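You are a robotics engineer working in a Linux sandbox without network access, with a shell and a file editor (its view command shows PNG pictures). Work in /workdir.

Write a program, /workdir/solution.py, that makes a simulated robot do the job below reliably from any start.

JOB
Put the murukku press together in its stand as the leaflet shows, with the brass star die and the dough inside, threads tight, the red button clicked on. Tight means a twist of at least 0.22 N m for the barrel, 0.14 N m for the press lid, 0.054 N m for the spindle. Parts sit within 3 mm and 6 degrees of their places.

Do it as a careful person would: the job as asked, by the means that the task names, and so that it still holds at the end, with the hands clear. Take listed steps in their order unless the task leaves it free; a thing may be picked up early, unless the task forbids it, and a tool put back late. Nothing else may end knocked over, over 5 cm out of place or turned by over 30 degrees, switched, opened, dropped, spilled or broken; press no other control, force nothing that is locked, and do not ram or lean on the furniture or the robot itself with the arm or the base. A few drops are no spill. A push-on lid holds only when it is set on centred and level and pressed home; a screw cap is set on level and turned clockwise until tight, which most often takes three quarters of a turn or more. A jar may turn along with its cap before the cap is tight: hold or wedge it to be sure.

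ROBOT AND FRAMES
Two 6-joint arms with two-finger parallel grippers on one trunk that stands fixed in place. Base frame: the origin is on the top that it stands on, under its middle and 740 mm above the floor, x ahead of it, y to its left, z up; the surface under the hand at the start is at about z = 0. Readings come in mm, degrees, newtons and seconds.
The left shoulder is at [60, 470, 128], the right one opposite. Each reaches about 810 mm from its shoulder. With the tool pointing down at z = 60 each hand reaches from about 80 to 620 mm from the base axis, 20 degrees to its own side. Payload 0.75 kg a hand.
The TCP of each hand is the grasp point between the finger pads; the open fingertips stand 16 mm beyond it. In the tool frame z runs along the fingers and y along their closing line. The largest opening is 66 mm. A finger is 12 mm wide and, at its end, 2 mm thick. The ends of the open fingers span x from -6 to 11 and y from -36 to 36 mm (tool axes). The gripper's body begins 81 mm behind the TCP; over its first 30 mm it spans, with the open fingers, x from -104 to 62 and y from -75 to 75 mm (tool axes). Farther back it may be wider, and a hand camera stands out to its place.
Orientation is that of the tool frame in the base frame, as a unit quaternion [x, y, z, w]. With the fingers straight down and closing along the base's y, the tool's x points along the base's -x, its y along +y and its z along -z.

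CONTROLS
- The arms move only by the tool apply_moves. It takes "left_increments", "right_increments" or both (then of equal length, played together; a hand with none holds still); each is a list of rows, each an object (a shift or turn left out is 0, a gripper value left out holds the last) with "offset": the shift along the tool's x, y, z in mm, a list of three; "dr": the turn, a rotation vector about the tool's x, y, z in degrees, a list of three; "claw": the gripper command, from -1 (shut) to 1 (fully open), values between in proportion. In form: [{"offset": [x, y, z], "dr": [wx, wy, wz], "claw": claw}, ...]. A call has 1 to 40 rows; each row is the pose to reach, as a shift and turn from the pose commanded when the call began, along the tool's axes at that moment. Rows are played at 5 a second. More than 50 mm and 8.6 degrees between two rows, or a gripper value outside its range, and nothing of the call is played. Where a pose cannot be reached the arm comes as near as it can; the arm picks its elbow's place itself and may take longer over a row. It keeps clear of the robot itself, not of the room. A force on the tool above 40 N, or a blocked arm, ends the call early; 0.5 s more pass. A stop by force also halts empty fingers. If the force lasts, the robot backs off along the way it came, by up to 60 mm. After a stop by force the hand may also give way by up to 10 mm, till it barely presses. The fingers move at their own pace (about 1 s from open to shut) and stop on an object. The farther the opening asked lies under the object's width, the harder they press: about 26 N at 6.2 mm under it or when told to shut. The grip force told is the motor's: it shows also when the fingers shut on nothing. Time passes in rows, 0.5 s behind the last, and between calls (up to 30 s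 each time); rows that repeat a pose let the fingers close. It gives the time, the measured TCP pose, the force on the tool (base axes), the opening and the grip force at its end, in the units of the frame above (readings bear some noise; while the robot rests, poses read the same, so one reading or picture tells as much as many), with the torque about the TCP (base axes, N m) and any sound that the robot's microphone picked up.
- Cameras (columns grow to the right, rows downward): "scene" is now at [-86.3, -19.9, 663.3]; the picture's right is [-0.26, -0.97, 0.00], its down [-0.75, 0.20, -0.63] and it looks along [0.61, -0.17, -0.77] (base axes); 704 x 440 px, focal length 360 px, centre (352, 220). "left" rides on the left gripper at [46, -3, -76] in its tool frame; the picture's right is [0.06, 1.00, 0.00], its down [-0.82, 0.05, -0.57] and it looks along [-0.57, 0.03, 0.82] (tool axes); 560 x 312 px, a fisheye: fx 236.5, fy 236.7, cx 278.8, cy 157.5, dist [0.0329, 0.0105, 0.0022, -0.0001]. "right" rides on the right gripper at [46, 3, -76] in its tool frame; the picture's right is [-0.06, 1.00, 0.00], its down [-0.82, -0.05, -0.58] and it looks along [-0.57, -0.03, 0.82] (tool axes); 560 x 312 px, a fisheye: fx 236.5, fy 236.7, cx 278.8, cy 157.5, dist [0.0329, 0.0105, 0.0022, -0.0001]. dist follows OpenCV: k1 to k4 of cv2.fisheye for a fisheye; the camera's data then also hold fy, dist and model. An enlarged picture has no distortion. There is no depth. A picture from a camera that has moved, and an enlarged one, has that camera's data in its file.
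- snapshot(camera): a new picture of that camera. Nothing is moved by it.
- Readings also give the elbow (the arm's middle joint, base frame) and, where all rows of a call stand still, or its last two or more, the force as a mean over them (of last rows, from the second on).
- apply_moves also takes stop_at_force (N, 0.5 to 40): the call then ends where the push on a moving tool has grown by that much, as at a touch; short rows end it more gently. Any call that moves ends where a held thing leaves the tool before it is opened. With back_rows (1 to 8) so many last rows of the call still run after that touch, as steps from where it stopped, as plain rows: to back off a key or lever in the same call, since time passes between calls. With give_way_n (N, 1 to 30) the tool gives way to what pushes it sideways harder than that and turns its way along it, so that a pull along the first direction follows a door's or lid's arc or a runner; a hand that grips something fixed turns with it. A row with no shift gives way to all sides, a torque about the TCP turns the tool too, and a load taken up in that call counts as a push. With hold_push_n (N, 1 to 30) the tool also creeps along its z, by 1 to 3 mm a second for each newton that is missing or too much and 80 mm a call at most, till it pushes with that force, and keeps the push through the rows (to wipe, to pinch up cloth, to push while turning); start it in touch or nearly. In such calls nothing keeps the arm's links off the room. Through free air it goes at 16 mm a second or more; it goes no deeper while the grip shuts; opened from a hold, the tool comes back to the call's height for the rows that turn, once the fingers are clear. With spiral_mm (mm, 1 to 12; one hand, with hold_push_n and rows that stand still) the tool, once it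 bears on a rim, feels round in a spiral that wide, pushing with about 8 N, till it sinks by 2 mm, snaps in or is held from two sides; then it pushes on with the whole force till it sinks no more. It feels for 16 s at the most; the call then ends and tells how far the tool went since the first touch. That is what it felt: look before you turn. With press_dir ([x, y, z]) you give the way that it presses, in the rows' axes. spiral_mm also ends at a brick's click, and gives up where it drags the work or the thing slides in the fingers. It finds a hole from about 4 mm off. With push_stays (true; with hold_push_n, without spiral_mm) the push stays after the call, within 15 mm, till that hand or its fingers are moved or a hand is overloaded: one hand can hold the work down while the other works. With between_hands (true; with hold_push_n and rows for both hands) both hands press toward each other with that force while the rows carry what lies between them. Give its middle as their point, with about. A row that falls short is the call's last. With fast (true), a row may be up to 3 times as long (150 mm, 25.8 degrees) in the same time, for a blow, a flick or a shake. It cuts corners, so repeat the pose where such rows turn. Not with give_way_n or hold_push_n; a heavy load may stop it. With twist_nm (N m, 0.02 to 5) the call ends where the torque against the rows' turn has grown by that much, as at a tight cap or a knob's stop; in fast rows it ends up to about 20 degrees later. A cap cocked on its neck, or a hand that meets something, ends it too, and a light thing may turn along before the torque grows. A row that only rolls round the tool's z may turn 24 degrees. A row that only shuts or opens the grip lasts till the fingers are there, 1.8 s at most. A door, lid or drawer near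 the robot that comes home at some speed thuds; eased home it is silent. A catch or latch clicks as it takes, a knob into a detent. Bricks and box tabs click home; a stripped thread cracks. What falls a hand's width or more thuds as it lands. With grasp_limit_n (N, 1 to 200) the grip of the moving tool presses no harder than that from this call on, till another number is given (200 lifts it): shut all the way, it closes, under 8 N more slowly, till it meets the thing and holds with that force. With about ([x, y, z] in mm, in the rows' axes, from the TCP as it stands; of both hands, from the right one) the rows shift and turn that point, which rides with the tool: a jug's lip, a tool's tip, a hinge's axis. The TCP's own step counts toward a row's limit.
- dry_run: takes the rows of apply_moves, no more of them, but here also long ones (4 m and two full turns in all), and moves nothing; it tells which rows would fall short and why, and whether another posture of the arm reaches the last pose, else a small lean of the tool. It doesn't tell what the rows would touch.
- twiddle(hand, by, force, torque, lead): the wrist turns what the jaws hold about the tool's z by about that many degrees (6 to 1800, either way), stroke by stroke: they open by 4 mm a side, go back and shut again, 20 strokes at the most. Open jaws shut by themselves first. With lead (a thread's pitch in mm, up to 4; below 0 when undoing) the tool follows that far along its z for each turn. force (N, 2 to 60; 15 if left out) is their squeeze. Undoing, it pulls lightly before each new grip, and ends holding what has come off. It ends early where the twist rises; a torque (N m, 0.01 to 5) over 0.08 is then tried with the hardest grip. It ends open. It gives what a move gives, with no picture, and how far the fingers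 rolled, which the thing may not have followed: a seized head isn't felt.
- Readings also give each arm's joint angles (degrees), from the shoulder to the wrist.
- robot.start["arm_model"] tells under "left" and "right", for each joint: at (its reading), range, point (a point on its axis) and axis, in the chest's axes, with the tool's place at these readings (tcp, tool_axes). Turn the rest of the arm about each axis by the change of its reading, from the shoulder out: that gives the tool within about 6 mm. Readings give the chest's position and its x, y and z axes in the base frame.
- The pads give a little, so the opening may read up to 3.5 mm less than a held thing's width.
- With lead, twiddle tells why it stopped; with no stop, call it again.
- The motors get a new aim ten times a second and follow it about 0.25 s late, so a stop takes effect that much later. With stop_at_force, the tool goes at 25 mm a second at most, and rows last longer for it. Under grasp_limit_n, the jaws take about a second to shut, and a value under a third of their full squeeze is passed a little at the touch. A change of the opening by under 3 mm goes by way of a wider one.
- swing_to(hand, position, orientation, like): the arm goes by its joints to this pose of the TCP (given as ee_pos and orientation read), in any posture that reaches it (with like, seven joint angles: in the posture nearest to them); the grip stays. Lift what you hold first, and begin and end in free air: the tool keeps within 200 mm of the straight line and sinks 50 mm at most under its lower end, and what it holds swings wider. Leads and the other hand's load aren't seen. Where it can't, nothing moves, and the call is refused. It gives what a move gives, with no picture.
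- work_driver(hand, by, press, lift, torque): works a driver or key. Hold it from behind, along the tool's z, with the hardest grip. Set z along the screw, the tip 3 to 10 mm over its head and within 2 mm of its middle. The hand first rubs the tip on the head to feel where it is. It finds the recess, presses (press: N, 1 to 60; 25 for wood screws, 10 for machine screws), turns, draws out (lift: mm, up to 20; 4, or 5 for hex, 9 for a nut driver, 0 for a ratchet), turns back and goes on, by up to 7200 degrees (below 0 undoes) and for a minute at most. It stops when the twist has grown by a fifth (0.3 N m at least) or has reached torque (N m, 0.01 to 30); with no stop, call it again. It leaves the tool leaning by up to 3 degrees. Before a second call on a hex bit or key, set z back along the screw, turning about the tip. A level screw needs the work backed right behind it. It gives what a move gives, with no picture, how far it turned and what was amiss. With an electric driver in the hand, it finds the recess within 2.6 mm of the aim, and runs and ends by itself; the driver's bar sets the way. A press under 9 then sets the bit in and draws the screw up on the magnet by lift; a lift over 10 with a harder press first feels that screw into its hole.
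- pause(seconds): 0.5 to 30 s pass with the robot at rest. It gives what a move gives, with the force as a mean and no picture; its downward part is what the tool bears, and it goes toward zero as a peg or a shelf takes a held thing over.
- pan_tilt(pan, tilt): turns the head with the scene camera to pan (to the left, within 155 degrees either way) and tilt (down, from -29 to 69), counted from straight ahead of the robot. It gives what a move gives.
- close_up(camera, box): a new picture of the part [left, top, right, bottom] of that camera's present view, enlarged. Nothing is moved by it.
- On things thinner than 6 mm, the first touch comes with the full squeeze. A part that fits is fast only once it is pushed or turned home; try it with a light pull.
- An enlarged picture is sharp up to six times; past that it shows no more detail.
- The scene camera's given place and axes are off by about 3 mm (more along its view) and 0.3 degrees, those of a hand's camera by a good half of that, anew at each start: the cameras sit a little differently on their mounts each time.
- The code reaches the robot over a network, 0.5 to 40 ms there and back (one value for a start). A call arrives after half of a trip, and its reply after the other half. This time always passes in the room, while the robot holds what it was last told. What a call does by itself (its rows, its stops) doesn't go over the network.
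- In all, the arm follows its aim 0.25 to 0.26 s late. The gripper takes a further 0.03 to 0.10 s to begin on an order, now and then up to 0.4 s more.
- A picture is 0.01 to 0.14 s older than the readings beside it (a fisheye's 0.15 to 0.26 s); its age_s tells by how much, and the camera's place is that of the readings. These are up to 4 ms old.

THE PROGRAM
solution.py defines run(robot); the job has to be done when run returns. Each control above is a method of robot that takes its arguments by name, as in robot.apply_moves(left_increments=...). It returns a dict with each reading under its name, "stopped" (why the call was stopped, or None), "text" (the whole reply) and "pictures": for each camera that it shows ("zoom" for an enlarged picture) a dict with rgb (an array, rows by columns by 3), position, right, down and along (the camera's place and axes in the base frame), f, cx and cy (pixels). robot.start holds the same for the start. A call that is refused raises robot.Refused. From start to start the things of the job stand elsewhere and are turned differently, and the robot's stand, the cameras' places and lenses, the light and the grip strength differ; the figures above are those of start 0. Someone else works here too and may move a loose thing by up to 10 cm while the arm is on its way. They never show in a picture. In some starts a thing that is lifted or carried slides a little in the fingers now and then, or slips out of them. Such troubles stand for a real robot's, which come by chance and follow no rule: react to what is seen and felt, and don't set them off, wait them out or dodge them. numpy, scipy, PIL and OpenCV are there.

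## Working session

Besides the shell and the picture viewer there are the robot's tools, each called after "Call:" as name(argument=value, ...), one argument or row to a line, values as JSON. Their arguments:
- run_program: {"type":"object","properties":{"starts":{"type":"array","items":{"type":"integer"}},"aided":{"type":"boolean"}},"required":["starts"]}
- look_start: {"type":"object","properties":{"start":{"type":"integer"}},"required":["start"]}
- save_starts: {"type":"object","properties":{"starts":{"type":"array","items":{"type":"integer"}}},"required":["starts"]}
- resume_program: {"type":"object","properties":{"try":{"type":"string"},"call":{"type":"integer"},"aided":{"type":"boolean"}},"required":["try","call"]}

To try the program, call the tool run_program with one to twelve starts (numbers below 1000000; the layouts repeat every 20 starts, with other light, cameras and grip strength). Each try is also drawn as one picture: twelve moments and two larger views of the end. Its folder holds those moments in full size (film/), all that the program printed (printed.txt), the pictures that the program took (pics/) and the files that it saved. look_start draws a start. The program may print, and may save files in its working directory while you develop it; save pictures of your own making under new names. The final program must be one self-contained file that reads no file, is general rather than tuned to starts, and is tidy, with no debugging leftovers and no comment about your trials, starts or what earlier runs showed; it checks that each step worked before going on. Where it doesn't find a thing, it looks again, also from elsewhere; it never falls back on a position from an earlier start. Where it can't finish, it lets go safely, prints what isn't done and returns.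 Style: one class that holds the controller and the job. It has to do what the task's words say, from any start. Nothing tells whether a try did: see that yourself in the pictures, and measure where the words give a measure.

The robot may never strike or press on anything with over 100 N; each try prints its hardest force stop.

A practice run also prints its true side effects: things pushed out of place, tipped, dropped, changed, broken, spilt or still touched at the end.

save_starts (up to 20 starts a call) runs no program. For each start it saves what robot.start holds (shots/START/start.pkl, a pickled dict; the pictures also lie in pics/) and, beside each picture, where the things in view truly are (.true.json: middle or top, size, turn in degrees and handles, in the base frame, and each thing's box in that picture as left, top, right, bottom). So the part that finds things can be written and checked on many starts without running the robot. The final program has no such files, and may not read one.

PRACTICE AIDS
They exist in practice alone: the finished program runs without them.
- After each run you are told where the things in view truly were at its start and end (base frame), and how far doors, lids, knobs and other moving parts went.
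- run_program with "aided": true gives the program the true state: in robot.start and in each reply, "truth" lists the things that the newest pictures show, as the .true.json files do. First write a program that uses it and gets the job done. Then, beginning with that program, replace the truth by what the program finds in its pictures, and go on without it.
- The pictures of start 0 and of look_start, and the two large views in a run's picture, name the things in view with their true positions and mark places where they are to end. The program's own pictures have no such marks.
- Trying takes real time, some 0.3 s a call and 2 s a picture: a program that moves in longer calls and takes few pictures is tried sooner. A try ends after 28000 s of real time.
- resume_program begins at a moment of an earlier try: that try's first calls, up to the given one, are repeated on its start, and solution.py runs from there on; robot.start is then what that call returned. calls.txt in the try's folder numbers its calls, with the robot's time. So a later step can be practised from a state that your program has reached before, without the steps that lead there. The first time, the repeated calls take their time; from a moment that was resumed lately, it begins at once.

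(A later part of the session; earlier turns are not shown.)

```bash
cd /workdir && wc -l press.py dev/*.py && cat solution.py
```

```text
  680 press.py
   49 dev/hooks.py
   42 dev/kin.py
    7 dev/sh.py
   17 dev/shapes.py
   26 dev/util.py
  211 dev/vis.py
 1032 total
import sys; sys.path.insert(0,'/workdir/dev')
from hooks import *
def run(robot):
    s=Dev(robot);s.things=things_from_truth(robot.start['truth'])
    h='left';arm=s.arms[h]
    s.move('right',shift(300,-480,230)@pointing(0,10))
    s.move(h,shift(300,250,200)@pointing(-40,10))
    m=arm.mount.copy();print(s.calibrate_mount(h),m[:3,3],arm.mount[:3,3]);dump()
    s.look(h);s.look(h);print(arm.error)
    rng=np.random.default_rng(1)
    S=s.things['stand'][:3,3]
    for k,(pit,head) in enumerate([(0,-50),(25,-60),(25,-30),(10,-60)]):
        s.move(h,shift(*S+[-40,50,150])@pointing(head,pit))
        G=shift(*S+[0,0,75])@pointing(head,pit)
        s.move(h,shift(0,0,15)@G)
        s.look(h,'stand')
        for it in range(6):
            G2=shift(0,0,max(0,12-3*it))@G
            s.move(h,G2);e0=s.pose(h)[:3,3]-G2[:3,3]
            if k%2:s.settle(h,G2,0.4)
            e1=s.pose(h)[:3,3]-G2[:3,3]
            s.look(h,'stand',wide=False)
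            print('read err',e0,e1,'true err',s.pose(h)[:3,3]-G2[:3,3]-(s.things['stand'][:3,3]-S),apart(s.pose(h),G2)[1].round(2),arm.error)
```

```bash
cd /workdir && cat press.py
```

```text
"""Assemble the murukku press: model-based vision, closed-loop placing, checked steps.

Lengths are in mm, poses are 4 x 4 matrices in the base frame. A part's own frame has its
origin in the middle of its foot and z along its axis.
"""
from types import SimpleNamespace

import cv2
import numpy as np
from scipy.spatial import ConvexHull
from scipy.spatial.transform import Rotation

# ---------------------------------------------------------------- poses

UP = np.array([0.0, 0.0, 1.0])


def shift(x=0.0, y=0.0, z=0.0):
    pose = np.eye(4)
    pose[:3, 3] = x, y, z
    return pose


def turn(axis, degrees):
    c, s = np.cos(np.radians(degrees)), np.sin(np.radians(degrees))
    i, j = (axis + 1) % 3, (axis + 2) % 3
    pose = np.eye(4)
    pose[i, i], pose[i, j], pose[j, i], pose[j, j] = c, -s, s, c
    return pose


def inv(pose):
    out = np.eye(4)
    out[:3, :3] = pose[:3, :3].T
    out[:3, 3] = -pose[:3, :3].T @ pose[:3, 3]
    return out


def carry(pose, points):
    return points @ pose[:3, :3].T + pose[:3, 3]


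def to_vector(pose):
    return np.r_[pose[:3, 3], cv2.Rodrigues(np.ascontiguousarray(pose[:3, :3]))[0].ravel()]


def from_vector(vector):
    pose = shift(*vector[:3])
    pose[:3, :3] = cv2.Rodrigues(np.array(vector[3:], float))[0]
    return pose


def between(a, b, share):
    return a @ from_vector(to_vector(inv(a) @ b) * share)


def apart(a, b):
    """Distance (mm) and angle (degrees) between two poses."""
    step = to_vector(inv(a) @ b)
    return np.linalg.norm(step[:3]), np.degrees(np.linalg.norm(step[3:]))


def yaw_of(pose):
    return np.degrees(np.arctan2(pose[1, 0] - pose[0, 1], pose[0, 0] + pose[1, 1]))


def tilt_of(pose):
    return np.degrees(np.arccos(np.clip(pose[2, 2], -1, 1)))


def wrap(degrees, period=360.0):
    return (degrees + period / 2) % period - period / 2


def pointing(heading, pitch):
    """Fingers down, leaning forward by pitch along heading, with the camera trailing."""
    return turn(2, heading) @ turn(1, 180 - pitch)


# ---------------------------------------------------------------- the arms

SIDE = {"left": -1, "right": 1}
JOINT_LOW = np.array([-170, -100, 24, -150, 14, -168.0])
JOINT_HIGH = np.array([170, 66, 172, 150, 122, 168.0])
STICTION = np.array([0.2, 0.45, 0.55, 0.22, 0.28, 0.42])   # degrees of aim that friction swallows
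LEVER = np.array([9.0, 9.0, 7.0, 3.0, 3.5, 0.6])           # mm at the fingers for a degree


def shoulder(hand):
    return np.array([60.0, -470.0 * SIDE[hand], 128.0])


def link_frames(hand, joints):
    """The frames of the six joints and, last, of the tool."""
    side, frames = SIDE[hand], [shift(*shoulder(hand))]
    links = (((0, 0, 0), 2, side), ((0, 0, 0), 1, 1), ((59.55, 0, 300), 1, 1),
             ((0, 0, 200), 2, side), ((0, 0, 100), 1, 1), ((0, 0, 199.75), 2, side))
    for (offset, axis, sense), angle in zip(links, joints):
        frames.append(frames[-1] @ shift(*offset) @ turn(axis, sense * angle))
    return frames[1:]


def tool_pose(hand, joints):
    return link_frames(hand, joints)[-1]


def joints_for(hand, pose):
    """Elbow-up joint angles for a tool pose; beyond reach the elbow comes out straight."""
    side, upper, fore = SIDE[hand], np.hypot(59.55, 300), 300.0
    crook = np.arctan2(59.55, 300)
    x, y, z = pose[:3, 3] - 199.75 * pose[:3, 2] - shoulder(hand)
    bend = np.arccos(np.clip((x * x + y * y + z * z - upper ** 2 - fore ** 2) / (2 * upper * fore), -1, 1))
    lift = np.arctan2(np.hypot(x, y), z) - np.arctan2(fore * np.sin(bend), upper + fore * np.cos(bend)) - crook
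    waist = np.arctan2(y, x)
    wrist = (turn(2, np.degrees(waist)) @ turn(1, np.degrees(lift + bend + crook)))[:3, :3].T @ pose[:3, :3]
    return np.degrees([side * waist, lift, bend + crook, side * np.arctan2(wrist[1, 2], wrist[0, 2]),
                       np.arccos(np.clip(wrist[2, 2], -1, 1)), side * np.arctan2(wrist[2, 1], -wrist[2, 0])])


# ---------------------------------------------------------------- shapes

def cone(radius, z0, z1, top=None, x=0.0, hole=False):
    top = radius if top is None else top
    rim = np.exp(2j * np.pi * np.arange(20) / 20)
    corners = [(x + r * c.real, r * c.imag, z) for r, z in ((radius, z0), (top, z1)) for c in rim]
    return SimpleNamespace(planes=None, rims=((radius, z0), (top, z1)), x=x, hole=hole, corners=np.array(corners))


def hull(corners, hole=False):
    corners = np.array(corners, float)
    solid = ConvexHull(corners)
    creases = [corners[np.delete(face, k)] for i, face in enumerate(solid.simplices)
               for k, j in enumerate(solid.neighbors[i])
               if j > i and solid.equations[i, :3] @ solid.equations[j, :3] < 0.97]
    return SimpleNamespace(planes=np.unique(solid.equations.round(4), axis=0), creases=creases,
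                           hole=hole, corners=corners)


def hexagon(flats, z0, z1, hole=False):
    rim = flats / np.sqrt(3) * np.exp(1j * np.radians(30 + 60 * np.arange(6)))
    return hull([(c.real, c.imag, z) for z in (z0, z1) for c in rim], hole)


def box(xs, ys, zs):
    return hull([(x, y, z) for x in xs for y in ys for z in zs])


def fingers(opening):
    corners = ((-1.5, 0, 16.7), (8.4, 0, 16.7), (-1.5, 1.7, 16.7), (8.4, 1.7, 16.7), (-24, 6.3, -45), (21, 6.3, -45),
               (-18, 30, -45), (22, 32, -42), (26, 6, -62), (26, 34, -62), (-24, 6, -81), (-24, 34, -81),
               (20, 6, -81), (20, 34, -81))
    return [hull([(x, side * (y + opening / 2), z) for x, y, z in corners]) for side in (1, -1)]


def finger_outline(opening):
    """The straight edges of the fingers that their own camera sees against the background."""
    lines = (((8.0, 0, 16.85), (-1.0, 0, 16.85)), ((-2.5, 0.24, 14.4), (-24.04, 6.28, -45)),
             ((8.8, 2.45, 15.0), (14.9, 16.8, -16.3)))
    creases = [(np.array(line) + [0, opening / 2, 0]) * [1, side, 1] for line in lines for side in (1, -1)]
    return [SimpleNamespace(planes=np.array([[0, 0, 0, 1e3]]), creases=creases, hole=False,
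                            corners=np.vstack(creases))]


PALM = [box((-22, 20), (-75, 75), (-115, -81)), box((36, 62), (-12, 12), (-96, -72)),
        box((-106, -20), (-25, 25), (-145, -83)), box((-28, 28), (-30, 30), (-225, -111))]
DIE = [cone(23.5, 0, 3)]
SHAPES = {
    "board": [box((-200, 330), (-440, 440), (-12, 0))],
    "leaflet": [hull([(x, y, z) for y in (-210, 210) for x, z in ((-96, 0), (96, 0), (96, 265), (85, 265))])],
    "mat": [cone(40, 0, 2)],
    "holder": [cone(12.5, 0, 25), cone(6, 0, 25, hole=True)],
    "stand": [cone(70, 0, 15), cone(70, 15, 18, 67), cone(39, 18, 26), cone(39, 26, 28, 37),
              hexagon(55.5, 18, 28, hole=True)],
    "sev die": DIE,
    "ribbon die": DIE,
    "cup": [hexagon(54, 0, 23.5), cone(24.7, 9, 23.5, hole=True), cone(18, 0, 9, hole=True)],
    "star die": DIE,
    "barrel": [cone(23.8, 0, 95), cone(21.5, 0, 95, hole=True)],
    "dough": [cone(16.5, 0, 3, 19), cone(19, 3, 57), cone(19, 57, 60, 16.5)],
    "piston": [cone(20.5, 0, 10), cone(8, 10, 31.5)],
    "lid": [cone(28.2, 0, 16), cone(11, 16, 28), cone(6.5, 26, 28, hole=True), cone(5, 0, 26, hole=True)],
    "spindle": [cone(5, 0, 58), cone(11, 58, 70), hexagon(9, 70, 82), cone(3, 82, 93)],
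    "crank": [cone(10, 0, 10), box((9, 66), (-5, 5), (2, 8)), cone(9, 18, 45, x=65), hexagon(9.8, 0, 10, hole=True)],
    "button": [cone(9, 0, 12), cone(9, 12, 16, 6)],
}


def inside(shape, points, grow=0.0):
    filled = np.zeros(points.shape[:-1], bool)
    for solid in shape:
        margin = -grow if solid.hole else grow
        if solid.planes is not None:
            hit = (points @ solid.planes[:, :3].T + solid.planes[:, 3]).max(-1) < margin
        else:
            (r0, z0), (r1, z1) = solid.rims
            z = points[..., 2]
            radius = r0 + (r1 - r0) * np.clip((z - z0) / (z1 - z0), 0, 1)
            ends = abs(margin) if solid.hole else max(margin, 0.0)
            hit = (z > z0 - ends) & (z < z1 + ends) & (np.hypot(points[..., 0] - solid.x, points[..., 1]) < radius + margin)
        filled = filled & ~hit if solid.hole else filled | hit
    return filled


def corners_of(shape):
    return np.vstack([solid.corners for solid in shape if not solid.hole])


def edge_points(shape, eye, step):
    """Points, with their directions, on the creases of a shape and on its limbs as seen from eye."""
    points, directions, done = [np.zeros((0, 3))], [np.zeros((0, 3))], set()

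    def add_line(a, b):
        length = np.linalg.norm(b - a)
        count = int(length / step)
        points.append(a + np.outer((np.arange(count) + 0.5) / max(count, 1), b - a))
        directions.append(np.tile((b - a) / length, (count, 1)))

    for solid in shape:
        if solid.planes is not None:
            for a, b in solid.creases:
                add_line(a, b)
            continue
        for radius, z in solid.rims:
            if (radius, z, solid.x) not in done:
                done.add((radius, z, solid.x))
                count = max(12, int(2 * np.pi * radius / step))
                rim = np.exp(2j * np.pi * np.arange(count) / count)
                points.append(np.c_[solid.x + radius * rim.real, radius * rim.imag, np.full(count, z)])
                directions.append(np.c_[-rim.imag, rim.real, np.zeros(count)])
        (r0, z0), (r1, z1) = solid.rims
        toward = complex(eye[0] - solid.x, eye[1])
        cosine = (r0 + (r1 - r0) * (eye[2] - z0) / (z1 - z0)) / (abs(toward) + 1e-9)
        if not solid.hole and abs(cosine) < 1:
            for c in np.exp(1j * (np.angle(toward) + np.array([1, -1]) * np.arccos(cosine))):
                add_line(*[np.array([solid.x + r * c.real, r * c.imag, z]) for r, z in solid.rims])
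    return np.vstack(points), np.vstack(directions)


def hidden(points, eye, shape, pose, grow):
    """Which points a shape hides from the eye."""
    local = carry(inv(pose), points)
    sight = carry(inv(pose), eye) - local
    length = np.linalg.norm(sight, axis=1)
    sight = sight / length[:, None] + 1e-12
    corners, pad = corners_of(shape), max(grow, 0.0)
    a, b = (corners.min(0) - pad - local) / sight, (corners.max(0) + pad - local) / sight
    enter, leave = np.maximum(np.minimum(a, b).max(1), 0.5), np.minimum(np.maximum(a, b).min(1), length)
    crossing = np.flatnonzero(leave > enter)
    out = np.zeros(len(points), bool)
    if len(crossing):
        along = enter[crossing, None] + np.outer((leave - enter)[crossing], np.linspace(0, 1, 32) ** 1.4)
        out[crossing] = inside(shape, local[crossing, None] + along[..., None] * sight[crossing, None], grow).any(1)
    return out


def skin(shape, step):
    """Points all over the outside of a shape, for clearance checks."""
    solids = [solid for solid in shape if not solid.hole]
    return np.vstack([edge_points(solids, np.array(eye), step)[0] for eye in ((1e4, 0, 0), (0, 1e4, 0))])


SKINS = {name: skin(shape, 30.0 if name in ("board", "leaflet") else 7.0) for name, shape in SHAPES.items()}


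# ---------------------------------------------------------------- pictures

def camera_pose(picture):
    u, _, v = np.linalg.svd(np.c_[picture["right"], picture["down"], picture["along"]])
    pose = shift(*picture["position"])
    pose[:3, :3] = u @ v
    return pose


def project(picture, camera, points):
    local = (points - camera[:3, 3]) @ camera[:3, :3]
    if picture.get("dist") is None:
        plane = local[..., :2] / np.maximum(local[..., 2:], 1e-3)
    else:
        off_axis = np.maximum(np.hypot(local[..., 0], local[..., 1]), 1e-9)
        angle = np.arctan2(off_axis, local[..., 2])
        bent = angle * np.polyval([*picture["dist"][::-1], 1.0], angle ** 2)
        plane = local[..., :2] * (bent / off_axis)[..., None]
    return plane * [picture["f"], picture.get("fy") or picture["f"]] + [picture["cx"] - 0.5, picture["cy"] - 0.5]


def sight_lines(picture, camera, pixels):
    plane = (np.asarray(pixels, float) - [picture["cx"] - 0.5, picture["cy"] - 0.5]) / picture["f"]
    bent = np.maximum(np.linalg.norm(plane, axis=-1, keepdims=True), 1e-9)
    if picture.get("dist") is None:
        angle = np.arctan(bent)
    else:
        angle = bent
        for _ in range(8):
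            angle = bent / np.polyval([*picture["dist"][::-1], 1.0], angle ** 2)
    return np.concatenate([plane * np.sin(angle) / bent, np.cos(angle)], -1) @ camera[:3, :3].T


def at_height(picture, camera, pixels, z):
    lines = sight_lines(picture, camera, pixels)
    return camera[:3, 3] + lines * (z - camera[2, 3]) / np.minimum(lines[..., 2:], -1e-3)


def in_view(picture, pixels):
    height, width = picture["rgb"].shape[:2]
    seen = (pixels > 3).all(-1) & (pixels[..., 0] < width - 4) & (pixels[..., 1] < height - 4)
    if picture.get("dist") is not None:
        seen &= np.linalg.norm(pixels - [picture["cx"], picture["cy"]], axis=-1) < 1.12 * picture["f"]
    return seen


def visible_edges(picture, camera, shape, pose, screens=(), spacing=4.0):
    """The edge points of a shape that a picture should show; screens are (shape, pose, margin)."""
    eye = camera[:3, 3]
    step = np.clip(spacing * np.linalg.norm(eye - pose[:3, 3]) / picture["f"], 0.6, 10.0)
    points, directions = edge_points(shape, carry(inv(pose), eye), step)
    points, directions = carry(pose, points), directions @ pose[:3, :3].T
    keep = in_view(picture, project(picture, camera, points))
    for screen in [(shape, pose, -0.15), *screens]:
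        points, directions = points[keep], directions[keep]
        keep = ~hidden(points, eye, *screen) if len(points) else np.zeros(0, bool)
    return points[keep], directions[keep]


def smooth(picture):
    if "smooth" not in picture:
        picture["smooth"] = cv2.GaussianBlur(16 * np.sqrt(picture["rgb"].astype(np.float32) + 8), (0, 0), 0.7)
    return picture["smooth"]


def edge_normals(picture, camera, points, directions):
    pixels = project(picture, camera, points)
    along = project(picture, camera, points + 0.1 * directions) - pixels
    along /= np.linalg.norm(along, axis=1, keepdims=True) + 1e-12
    return pixels, np.c_[-along[:, 1], along[:, 0]]


def nearest_edges(picture, pixels, normals, reach):
    """Offset along each normal to the likeliest edge within reach pixels, and that edge's strength."""
    steps = np.arange(-np.ceil(reach) - 2, np.ceil(reach) + 3)
    profile = 0
    for side in (-1.5, 0.0, 1.5):
        grid = ((pixels + side * normals[:, ::-1] * [1, -1])[:, None] + steps[:, None] * normals[:, None]).astype(np.float32)
        profile = profile + cv2.remap(smooth(picture), grid, None, cv2.INTER_LINEAR, borderMode=cv2.BORDER_REPLICATE) / 3
    slope = np.linalg.norm(profile[:, 2:] - profile[:, :-2], axis=2) / 2
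    before, here, after, steps = slope[:, :-2], slope[:, 1:-1], slope[:, 2:], steps[2:-2]
    merit = np.sqrt(np.minimum(here, 40)) * np.exp(-0.5 * (steps / (0.7 * reach)) ** 2)
    merit *= (here > before) & (here >= after) & (here > 2.0)
    best = np.arange(len(pixels)), merit.argmax(1)
    offset = steps[best[1]] + 0.5 * (before - after)[best] / np.minimum((before - 2 * here + after)[best], -1e-6)
< truncated lines 350-410 >
...             if round_ % 4 == 0:
                    others = [(bodies[other][0], poses[other], -0.15) for other in bodies if other != name]
                    others += [(solid, product(place), margin) for solid, place, margin in screens]
                    points, directions = visible_edges(picture, camera, shape, pose, others)
                    samples[k, name] = carry(inv(pose), points), directions @ pose[:3, :3]
                if len(samples[k, name][0]) < 5:
                    continue
                points, directions = carry(pose, samples[k, name][0]), samples[k, name][1] @ pose[:3, :3].T
                scale = picture["f"] / np.linalg.norm(points - camera[:3, 3], axis=1).mean()
                width = np.clip(reach * scale, 2.0, 30.0)
                pixels, normals = edge_normals(picture, camera, points, directions)
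                offset, strength = nearest_edges(picture, pixels, normals, width)
                moved = project(picture, camera, points[:, None] + 0.01 * np.eye(3)) - pixels[:, None]
                gain = (moved * normals[:, None]).sum(2) / 0.01
                jacobian = np.zeros((len(points), len(spread)))
                for links_here, sense in ((chain, 1), (eye, -1)):
                    for depth, link in enumerate(links_here):
                        if id(link) in column:
                            frame = product(links_here[:depth + 1])
                            twist = np.c_[gain @ frame[:3, :3], np.cross(points - frame[:3, 3], gain) @ frame[:3, :3]]
                            jacobian[:, column[id(link)]:column[id(link)] + 6] += sense * twist
                jacobian *= spread
                weight = strength / (strength + 6) / (1 + (offset / (0.4 * width)) ** 2)
                weight /= (0.3 ** 2 + (0.1 * scale) ** 2) * (1 + len(points) / 40)
                normal_matrix += (jacobian.T * weight) @ jacobian
                pull += (jacobian.T * weight) @ offset
                tally[name] += ((strength > 0) & (np.abs(offset) < max(1.2, 0.6 * scale))).sum(), len(points)
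        step = np.linalg.solve(normal_matrix, pull) * spread
        for k, link in enumerate(links):
            link.pose = link.pose @ from_vector(step[6 * k:6 * k + 6])
    return {name: (met / max(count, 1), int(count)) for name, (met, count) in tally.items()}


def best_placing(picture, camera, shape, poses, screens, moves):
    """Of the poses, each moved by each of the moves (base frame), the one whose edges fit best."""
    best = 0.0, poses[0]
    pitch = np.sort(np.linalg.norm(moves, axis=1))[min(1, len(moves) - 1)]
    for pose in poses:
        points, directions = visible_edges(picture, camera, shape, pose, screens, spacing=7.0)
        if len(points) < 8:
            continue
        pixels, normals = edge_normals(picture, camera, points, directions)
        slope = project(picture, camera, points + np.eye(3)[:, None]) - pixels
        spread = max(2.0, pitch * picture["f"] / np.linalg.norm(poses[0][:3, 3] - camera[:3, 3]))
        merit = edge_support(picture, pixels + np.tensordot(moves, slope, 1), normals, spread).mean(1)
        if merit.max() > best[0]:
            best = merit.max(), shift(*moves[merit.argmax()]) @ pose
    return best


def grid(reach, step, axes=np.eye(3)[:2]):
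    """Offsets on a grid within a ball, along the given axes."""
    line = np.arange(-round(reach / step), round(reach / step) + 1) * step
    cells = np.stack(np.meshgrid(*[line] * len(axes)), -1).reshape(-1, len(axes))
    return cells[np.linalg.norm(cells, axis=1) <= reach + 1e-6] @ axes


# ---------------------------------------------------------------- the job

BOARD_TOP = 12.0
PINCH = np.array([3.5, 0.0, 12.0])      # where the finger ends hold a thing, in the tool frame


class Trouble(Exception):
    """A step did not go as planned."""


class PressAssembler:
    """Drives the robot and does the job."""

    def __init__(self, robot):
        self.robot = robot
        self.things = {}
        self.built = ["stand"]
        self.arms = {hand: SimpleNamespace(error=np.zeros(6), slack=np.zeros(6), mount=None, held=None, grip=None,
                                           seen_at=None) for hand in SIDE}
        self.sounds = ""
        self.note(robot.start)
        for hand, arm in self.arms.items():
            arm.mount = inv(self.pose(hand)) @ camera_pose(robot.start["pictures"][hand])

    # ------------------------------------------------------------ moving

    def note(self, reply):
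        """Take in the readings of a reply."""
        self.reply = reply
        for hand, arm in self.arms.items():
            read = shift(*reply[hand + "_ee_pos"])
            read[:3, :3] = Rotation.from_quat(reply[hand + "_orientation"]).as_matrix()
            arm.joints = joints_for(hand, read)
            arm.opening = reply[hand + "_gripper_width"]
        return reply

    def pose(self, hand):
        """Where the tool truly is, as well as that is known."""
        return tool_pose(hand, self.arms[hand].joints + self.arms[hand].error)

    def move(self, hand, *goals, speed=40.0, opening=None, **options):
        """Go through the goals on straight lines, at speed mm a row, aiming past the joints' friction."""
        arm, path = self.arms[hand], [self.pose(hand)]
        for goal in goals:
            mm, degrees = apart(path[-1], goal)
            count = int(np.ceil(max(mm / speed, degrees / min(7.0, max(2.0, speed / 4)), 1)))
            path += [between(path[-1], goal, k / count) for k in range(1, count + 1)]
        if apart(path[-2], path[-1])[0] > 12:
            path.insert(-1, between(path[-2], path[-1], 0.75))
        for first in range(1, len(path), 36):
            self.play(hand, [joints_for(hand, pose) - arm.error for pose in path[first:first + 36]], opening, options)

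    def play(self, hand, steps, opening, options):
        """Play one call's worth of joint readings to reach."""
        arm = self.arms[hand]
        before, slack, last = arm.joints, arm.slack, arm.joints
        aim = last_aim = tool_pose(hand, before + slack)
        rows = []
        for joints in steps:
            moving = np.abs(joints - last) * LEVER > 0.2
            slack = np.where(moving, np.sign(joints - last) * STICTION, slack)
            last = np.where(moving, joints, last)
            goal = tool_pose(hand, joints + slack)
            mm, degrees = apart(last_aim, goal)
            count = int(np.ceil(max(mm / 49, degrees / 8.4, 1)))
            for k in range(1, count + 1):
                step = to_vector(inv(aim) @ between(last_aim, goal, k / count))
                rows.append({"offset": step[:3].tolist(), "dr": np.degrees(step[3:]).tolist()})
            last_aim = goal
        if len(rows) > 40:
            self.play(hand, steps[:len(steps) // 2], opening, options)
            return self.play(hand, steps[len(steps) // 2:], opening, options)
        if opening is not None:
            rows[0]["claw"] = float(np.clip(opening / 33 - 1, -1, 1))
        reply = self.note(self.robot.apply_moves(**{hand + "_increments": rows}, **options))
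        arm.slack = np.clip(steps[-1] + slack - arm.joints, -STICTION, STICTION)
        if reply["stopped"]:
            arm.slack = np.zeros(6)
            raise Trouble(f"the {hand} arm was stopped: {reply['stopped']}")

    def settle(self, hand, goal, within=0.5, tries=3):
        """Correct what a move has left over, going by the readings."""
        for _ in range(tries):
            mm, degrees = apart(self.pose(hand) @ shift(*PINCH), goal @ shift(*PINCH))
            if mm < within and degrees < 2 * within:
                return
            self.move(hand, goal)

    def jaws(self, hand, opening, **options):
        row = {"claw": float(np.clip(opening / 33 - 1, -1, 1))}
        self.note(self.robot.apply_moves(**{hand + "_increments": [row]}, **options))

    # ------------------------------------------------------------ looking with a hand

    def wide_picture(self, camera):
        return dict(self.robot.snapshot(camera=camera)["pictures"][camera])

    def close_picture(self, camera, pose, points):
        """An enlarged picture round the points from a camera that stands at pose."""
        lens = self.robot.start["pictures"][camera]
        height, width = lens["rgb"].shape[:2]
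        pixels = np.clip(project(lens, pose, points), 0, [width, height])
        middle = (pixels.min(0) + pixels.max(0)) / 2
        half = np.maximum((pixels.max(0) - pixels.min(0)) / 2 + 0.03 * lens["f"], 0.1 * lens["f"])
        frame = np.r_[np.maximum(middle - half, 0), np.minimum(middle + half, [width, height])]
        return dict(self.robot.close_up(camera=camera, box=[int(v) for v in frame])["pictures"]["zoom"])

    def calibrate_mount(self, hand):
        """Find how the camera sits on the hand from the outline of its own fingers."""
        arm = self.arms[hand]
        outline = finger_outline(arm.opening)
        picture = self.close_picture(hand, arm.mount, np.array([[3, -45, 10], [3, 45, 10], [-20, 0, -20.0]]))
        _, found = best_placing(picture, arm.mount, outline, [np.eye(4)], [], grid(6, 1.0, np.eye(3)))
        mount = unknown(arm.mount, 2.0, 0.2)
        mount.pose = inv(found) @ arm.mount
        met, _ = fit_edges([picture], [mount], {"fingers": (outline, [])}, [], (2, 1.5, 1, 1, 0.6, 0.6))["fingers"]
        if met > 0.6:
            arm.mount = mount.pose
        return met > 0.6

    def finger_screen(self, hand, chain):
        return fingers(self.arms[hand].opening), chain, 1.2

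    def swivel(self, hand, picture, reach):
        """The tool's pose after a search for the camera's turn that best fits the known things."""
        mount, tool = self.arms[hand].mount, self.pose(hand)
        camera, screens = tool @ mount, [self.finger_screen(hand, tool)]
        edges = [visible_edges(picture, camera, SHAPES[name], pose, screens, spacing=6.0)
                 for name, pose in self.things.items() if name != "leaflet"]
        weight = np.concatenate([np.full(len(points), 1 / (len(points) + 40)) for points, _ in edges])
        points, directions = (np.vstack(column) for column in zip(*edges))
        pixels, normals = edge_normals(picture, camera, points, directions)
        slope = np.array([project(picture, camera @ turn(axis, 1), points) - pixels for axis in range(3)])
        turns = grid(reach, 1.0, np.eye(3))
        merit = [edge_support(picture, pixels + np.tensordot(some, slope, 1), normals, 5) @ weight
                 for some in np.array_split(turns, 1 + len(turns) // 300)]
        return camera @ from_vector(np.r_[0, 0, 0, np.radians(turns[np.concatenate(merit).argmax()])]) @ inv(mount)

    def look(self, hand, focus=None, loose=0.0, wide=True, slid=0.0):
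        """Find the hand's true pose, that of the focus and that of the held part from the hand's camera.

        The focus may be loose mm off its known place, the held part slid mm off its known grip.
        Returns how well each thing in view was met.
        """
        arm, tool = self.arms[hand], self.pose(hand)
        travel = 400.0 if arm.seen_at is None else np.abs(arm.joints - arm.seen_at) @ LEVER
        hand_pose = unknown(tool, min(1.0 + travel / 60, 5.0), min(0.3 + travel / 200, 1.5))
        pictures = []
        if wide:
            pictures.append(self.wide_picture(hand))
            if travel > 60:
                hand_pose.pose = self.swivel(hand, pictures[0], 10 if arm.seen_at is None else 3)
                hand_pose.prior = hand_pose.pose.copy() if arm.seen_at is None else tool
        bodies = {name: (SHAPES[name], [unknown(pose, (0.3, 0.3, 0.15))])
                  for name, pose in self.things.items() if name not in ("leaflet", focus)}
        screens = [(SHAPES["leaflet"], [self.things["leaflet"]], 8.0), self.finger_screen(hand, [hand_pose])]
        if arm.held:
            screens.append((SHAPES[arm.held], [hand_pose, arm.grip], 2.0))
        if wide and travel > 60:
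            everything = dict(bodies)
            if focus:
                everything[focus] = SHAPES[focus], [unknown(self.things[focus], (0.3 + loose, 0.3 + loose, 0.2))]
            fit_edges(pictures, [hand_pose, arm.mount], everything, screens, (10, 7, 5, 4, 3, 2))
        if arm.held:
            screens.pop()
        camera = hand_pose.pose @ arm.mount
        if focus:
            subject = carry(self.things[focus], self.telling_points(focus))
            if arm.held:
                subject = np.vstack([subject, carry(hand_pose.pose @ arm.grip, self.telling_points(arm.held, True))])
            pictures.append(self.close_picture(hand, camera, subject))
            target = self.loose_pose(focus, loose)
            bodies[focus] = SHAPES[focus], [target]
        blinds = [(shape, product(chain), margin) for shape, chain, margin in screens]
        if arm.held:
            grip = unknown(arm.grip, 0.3 + slid, 0.5 + 2 * slid)
            if slid:
                held = hand_pose.pose @ arm.grip
                leans = [held @ inv(arm.grip) @ shift(*PINCH) @ turn(1, lean) @ shift(*-PINCH) @ arm.grip
                         for lean in np.arange(-2, 3) * 2 * slid]
                _, held = best_placing(pictures[-1], camera, SHAPES[arm.held], leans, blinds,
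                                       grid(2.5 * slid, slid / 2, hand_pose.pose[:3, [0, 2]].T))
                grip.pose = inv(hand_pose.pose) @ held
            bodies[arm.held] = SHAPES[arm.held], [hand_pose, grip]
            blinds.append((SHAPES[arm.held], hand_pose.pose @ grip.pose, 1.0))
        if focus and loose:
            _, target.pose = best_placing(pictures[-1], camera, SHAPES[focus], [target.pose], blinds, grid(3 * loose, loose / 4))
        elif not wide:
            _, found = best_placing(pictures[-1], camera, SHAPES[focus], [target.pose], blinds, grid(3, 0.75, np.eye(3)))
            hand_pose.pose = target.pose @ inv(found) @ hand_pose.pose
        met = fit_edges(pictures, [hand_pose, arm.mount], bodies, screens, (2, 1.5, 1.2, 1, 0.8, 0.6, 0.6))
        arm.error = joints_for(hand, hand_pose.pose) - arm.joints
        arm.seen_at = arm.joints
        if focus:
            self.things[focus] = target.pose
        if arm.held:
            arm.grip = grip.pose
        return met

    def loose_pose(self, name, loose):
        pose = self.things[name]
        if loose and tilt_of(pose) > 2:
            return unknown(pose, 0.3 + loose, 3.0)
        return unknown(pose, (0.3 + loose, 0.3 + loose, 0.15), (0.05, 0.05, 1 + loose if name != "stand" else 0.1))

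    @staticmethod
    def telling_points(name, held=False):
        """The part of a thing that a close look should take in."""
        points = SKINS[name]
        if name == "stand":
            return points[points[:, 2] > 20]
        if name == "crank":
            return points[points[:, 0] < 30]
        return points if held else points[points[:, 2] > points[:, 2].max() - 40]
```

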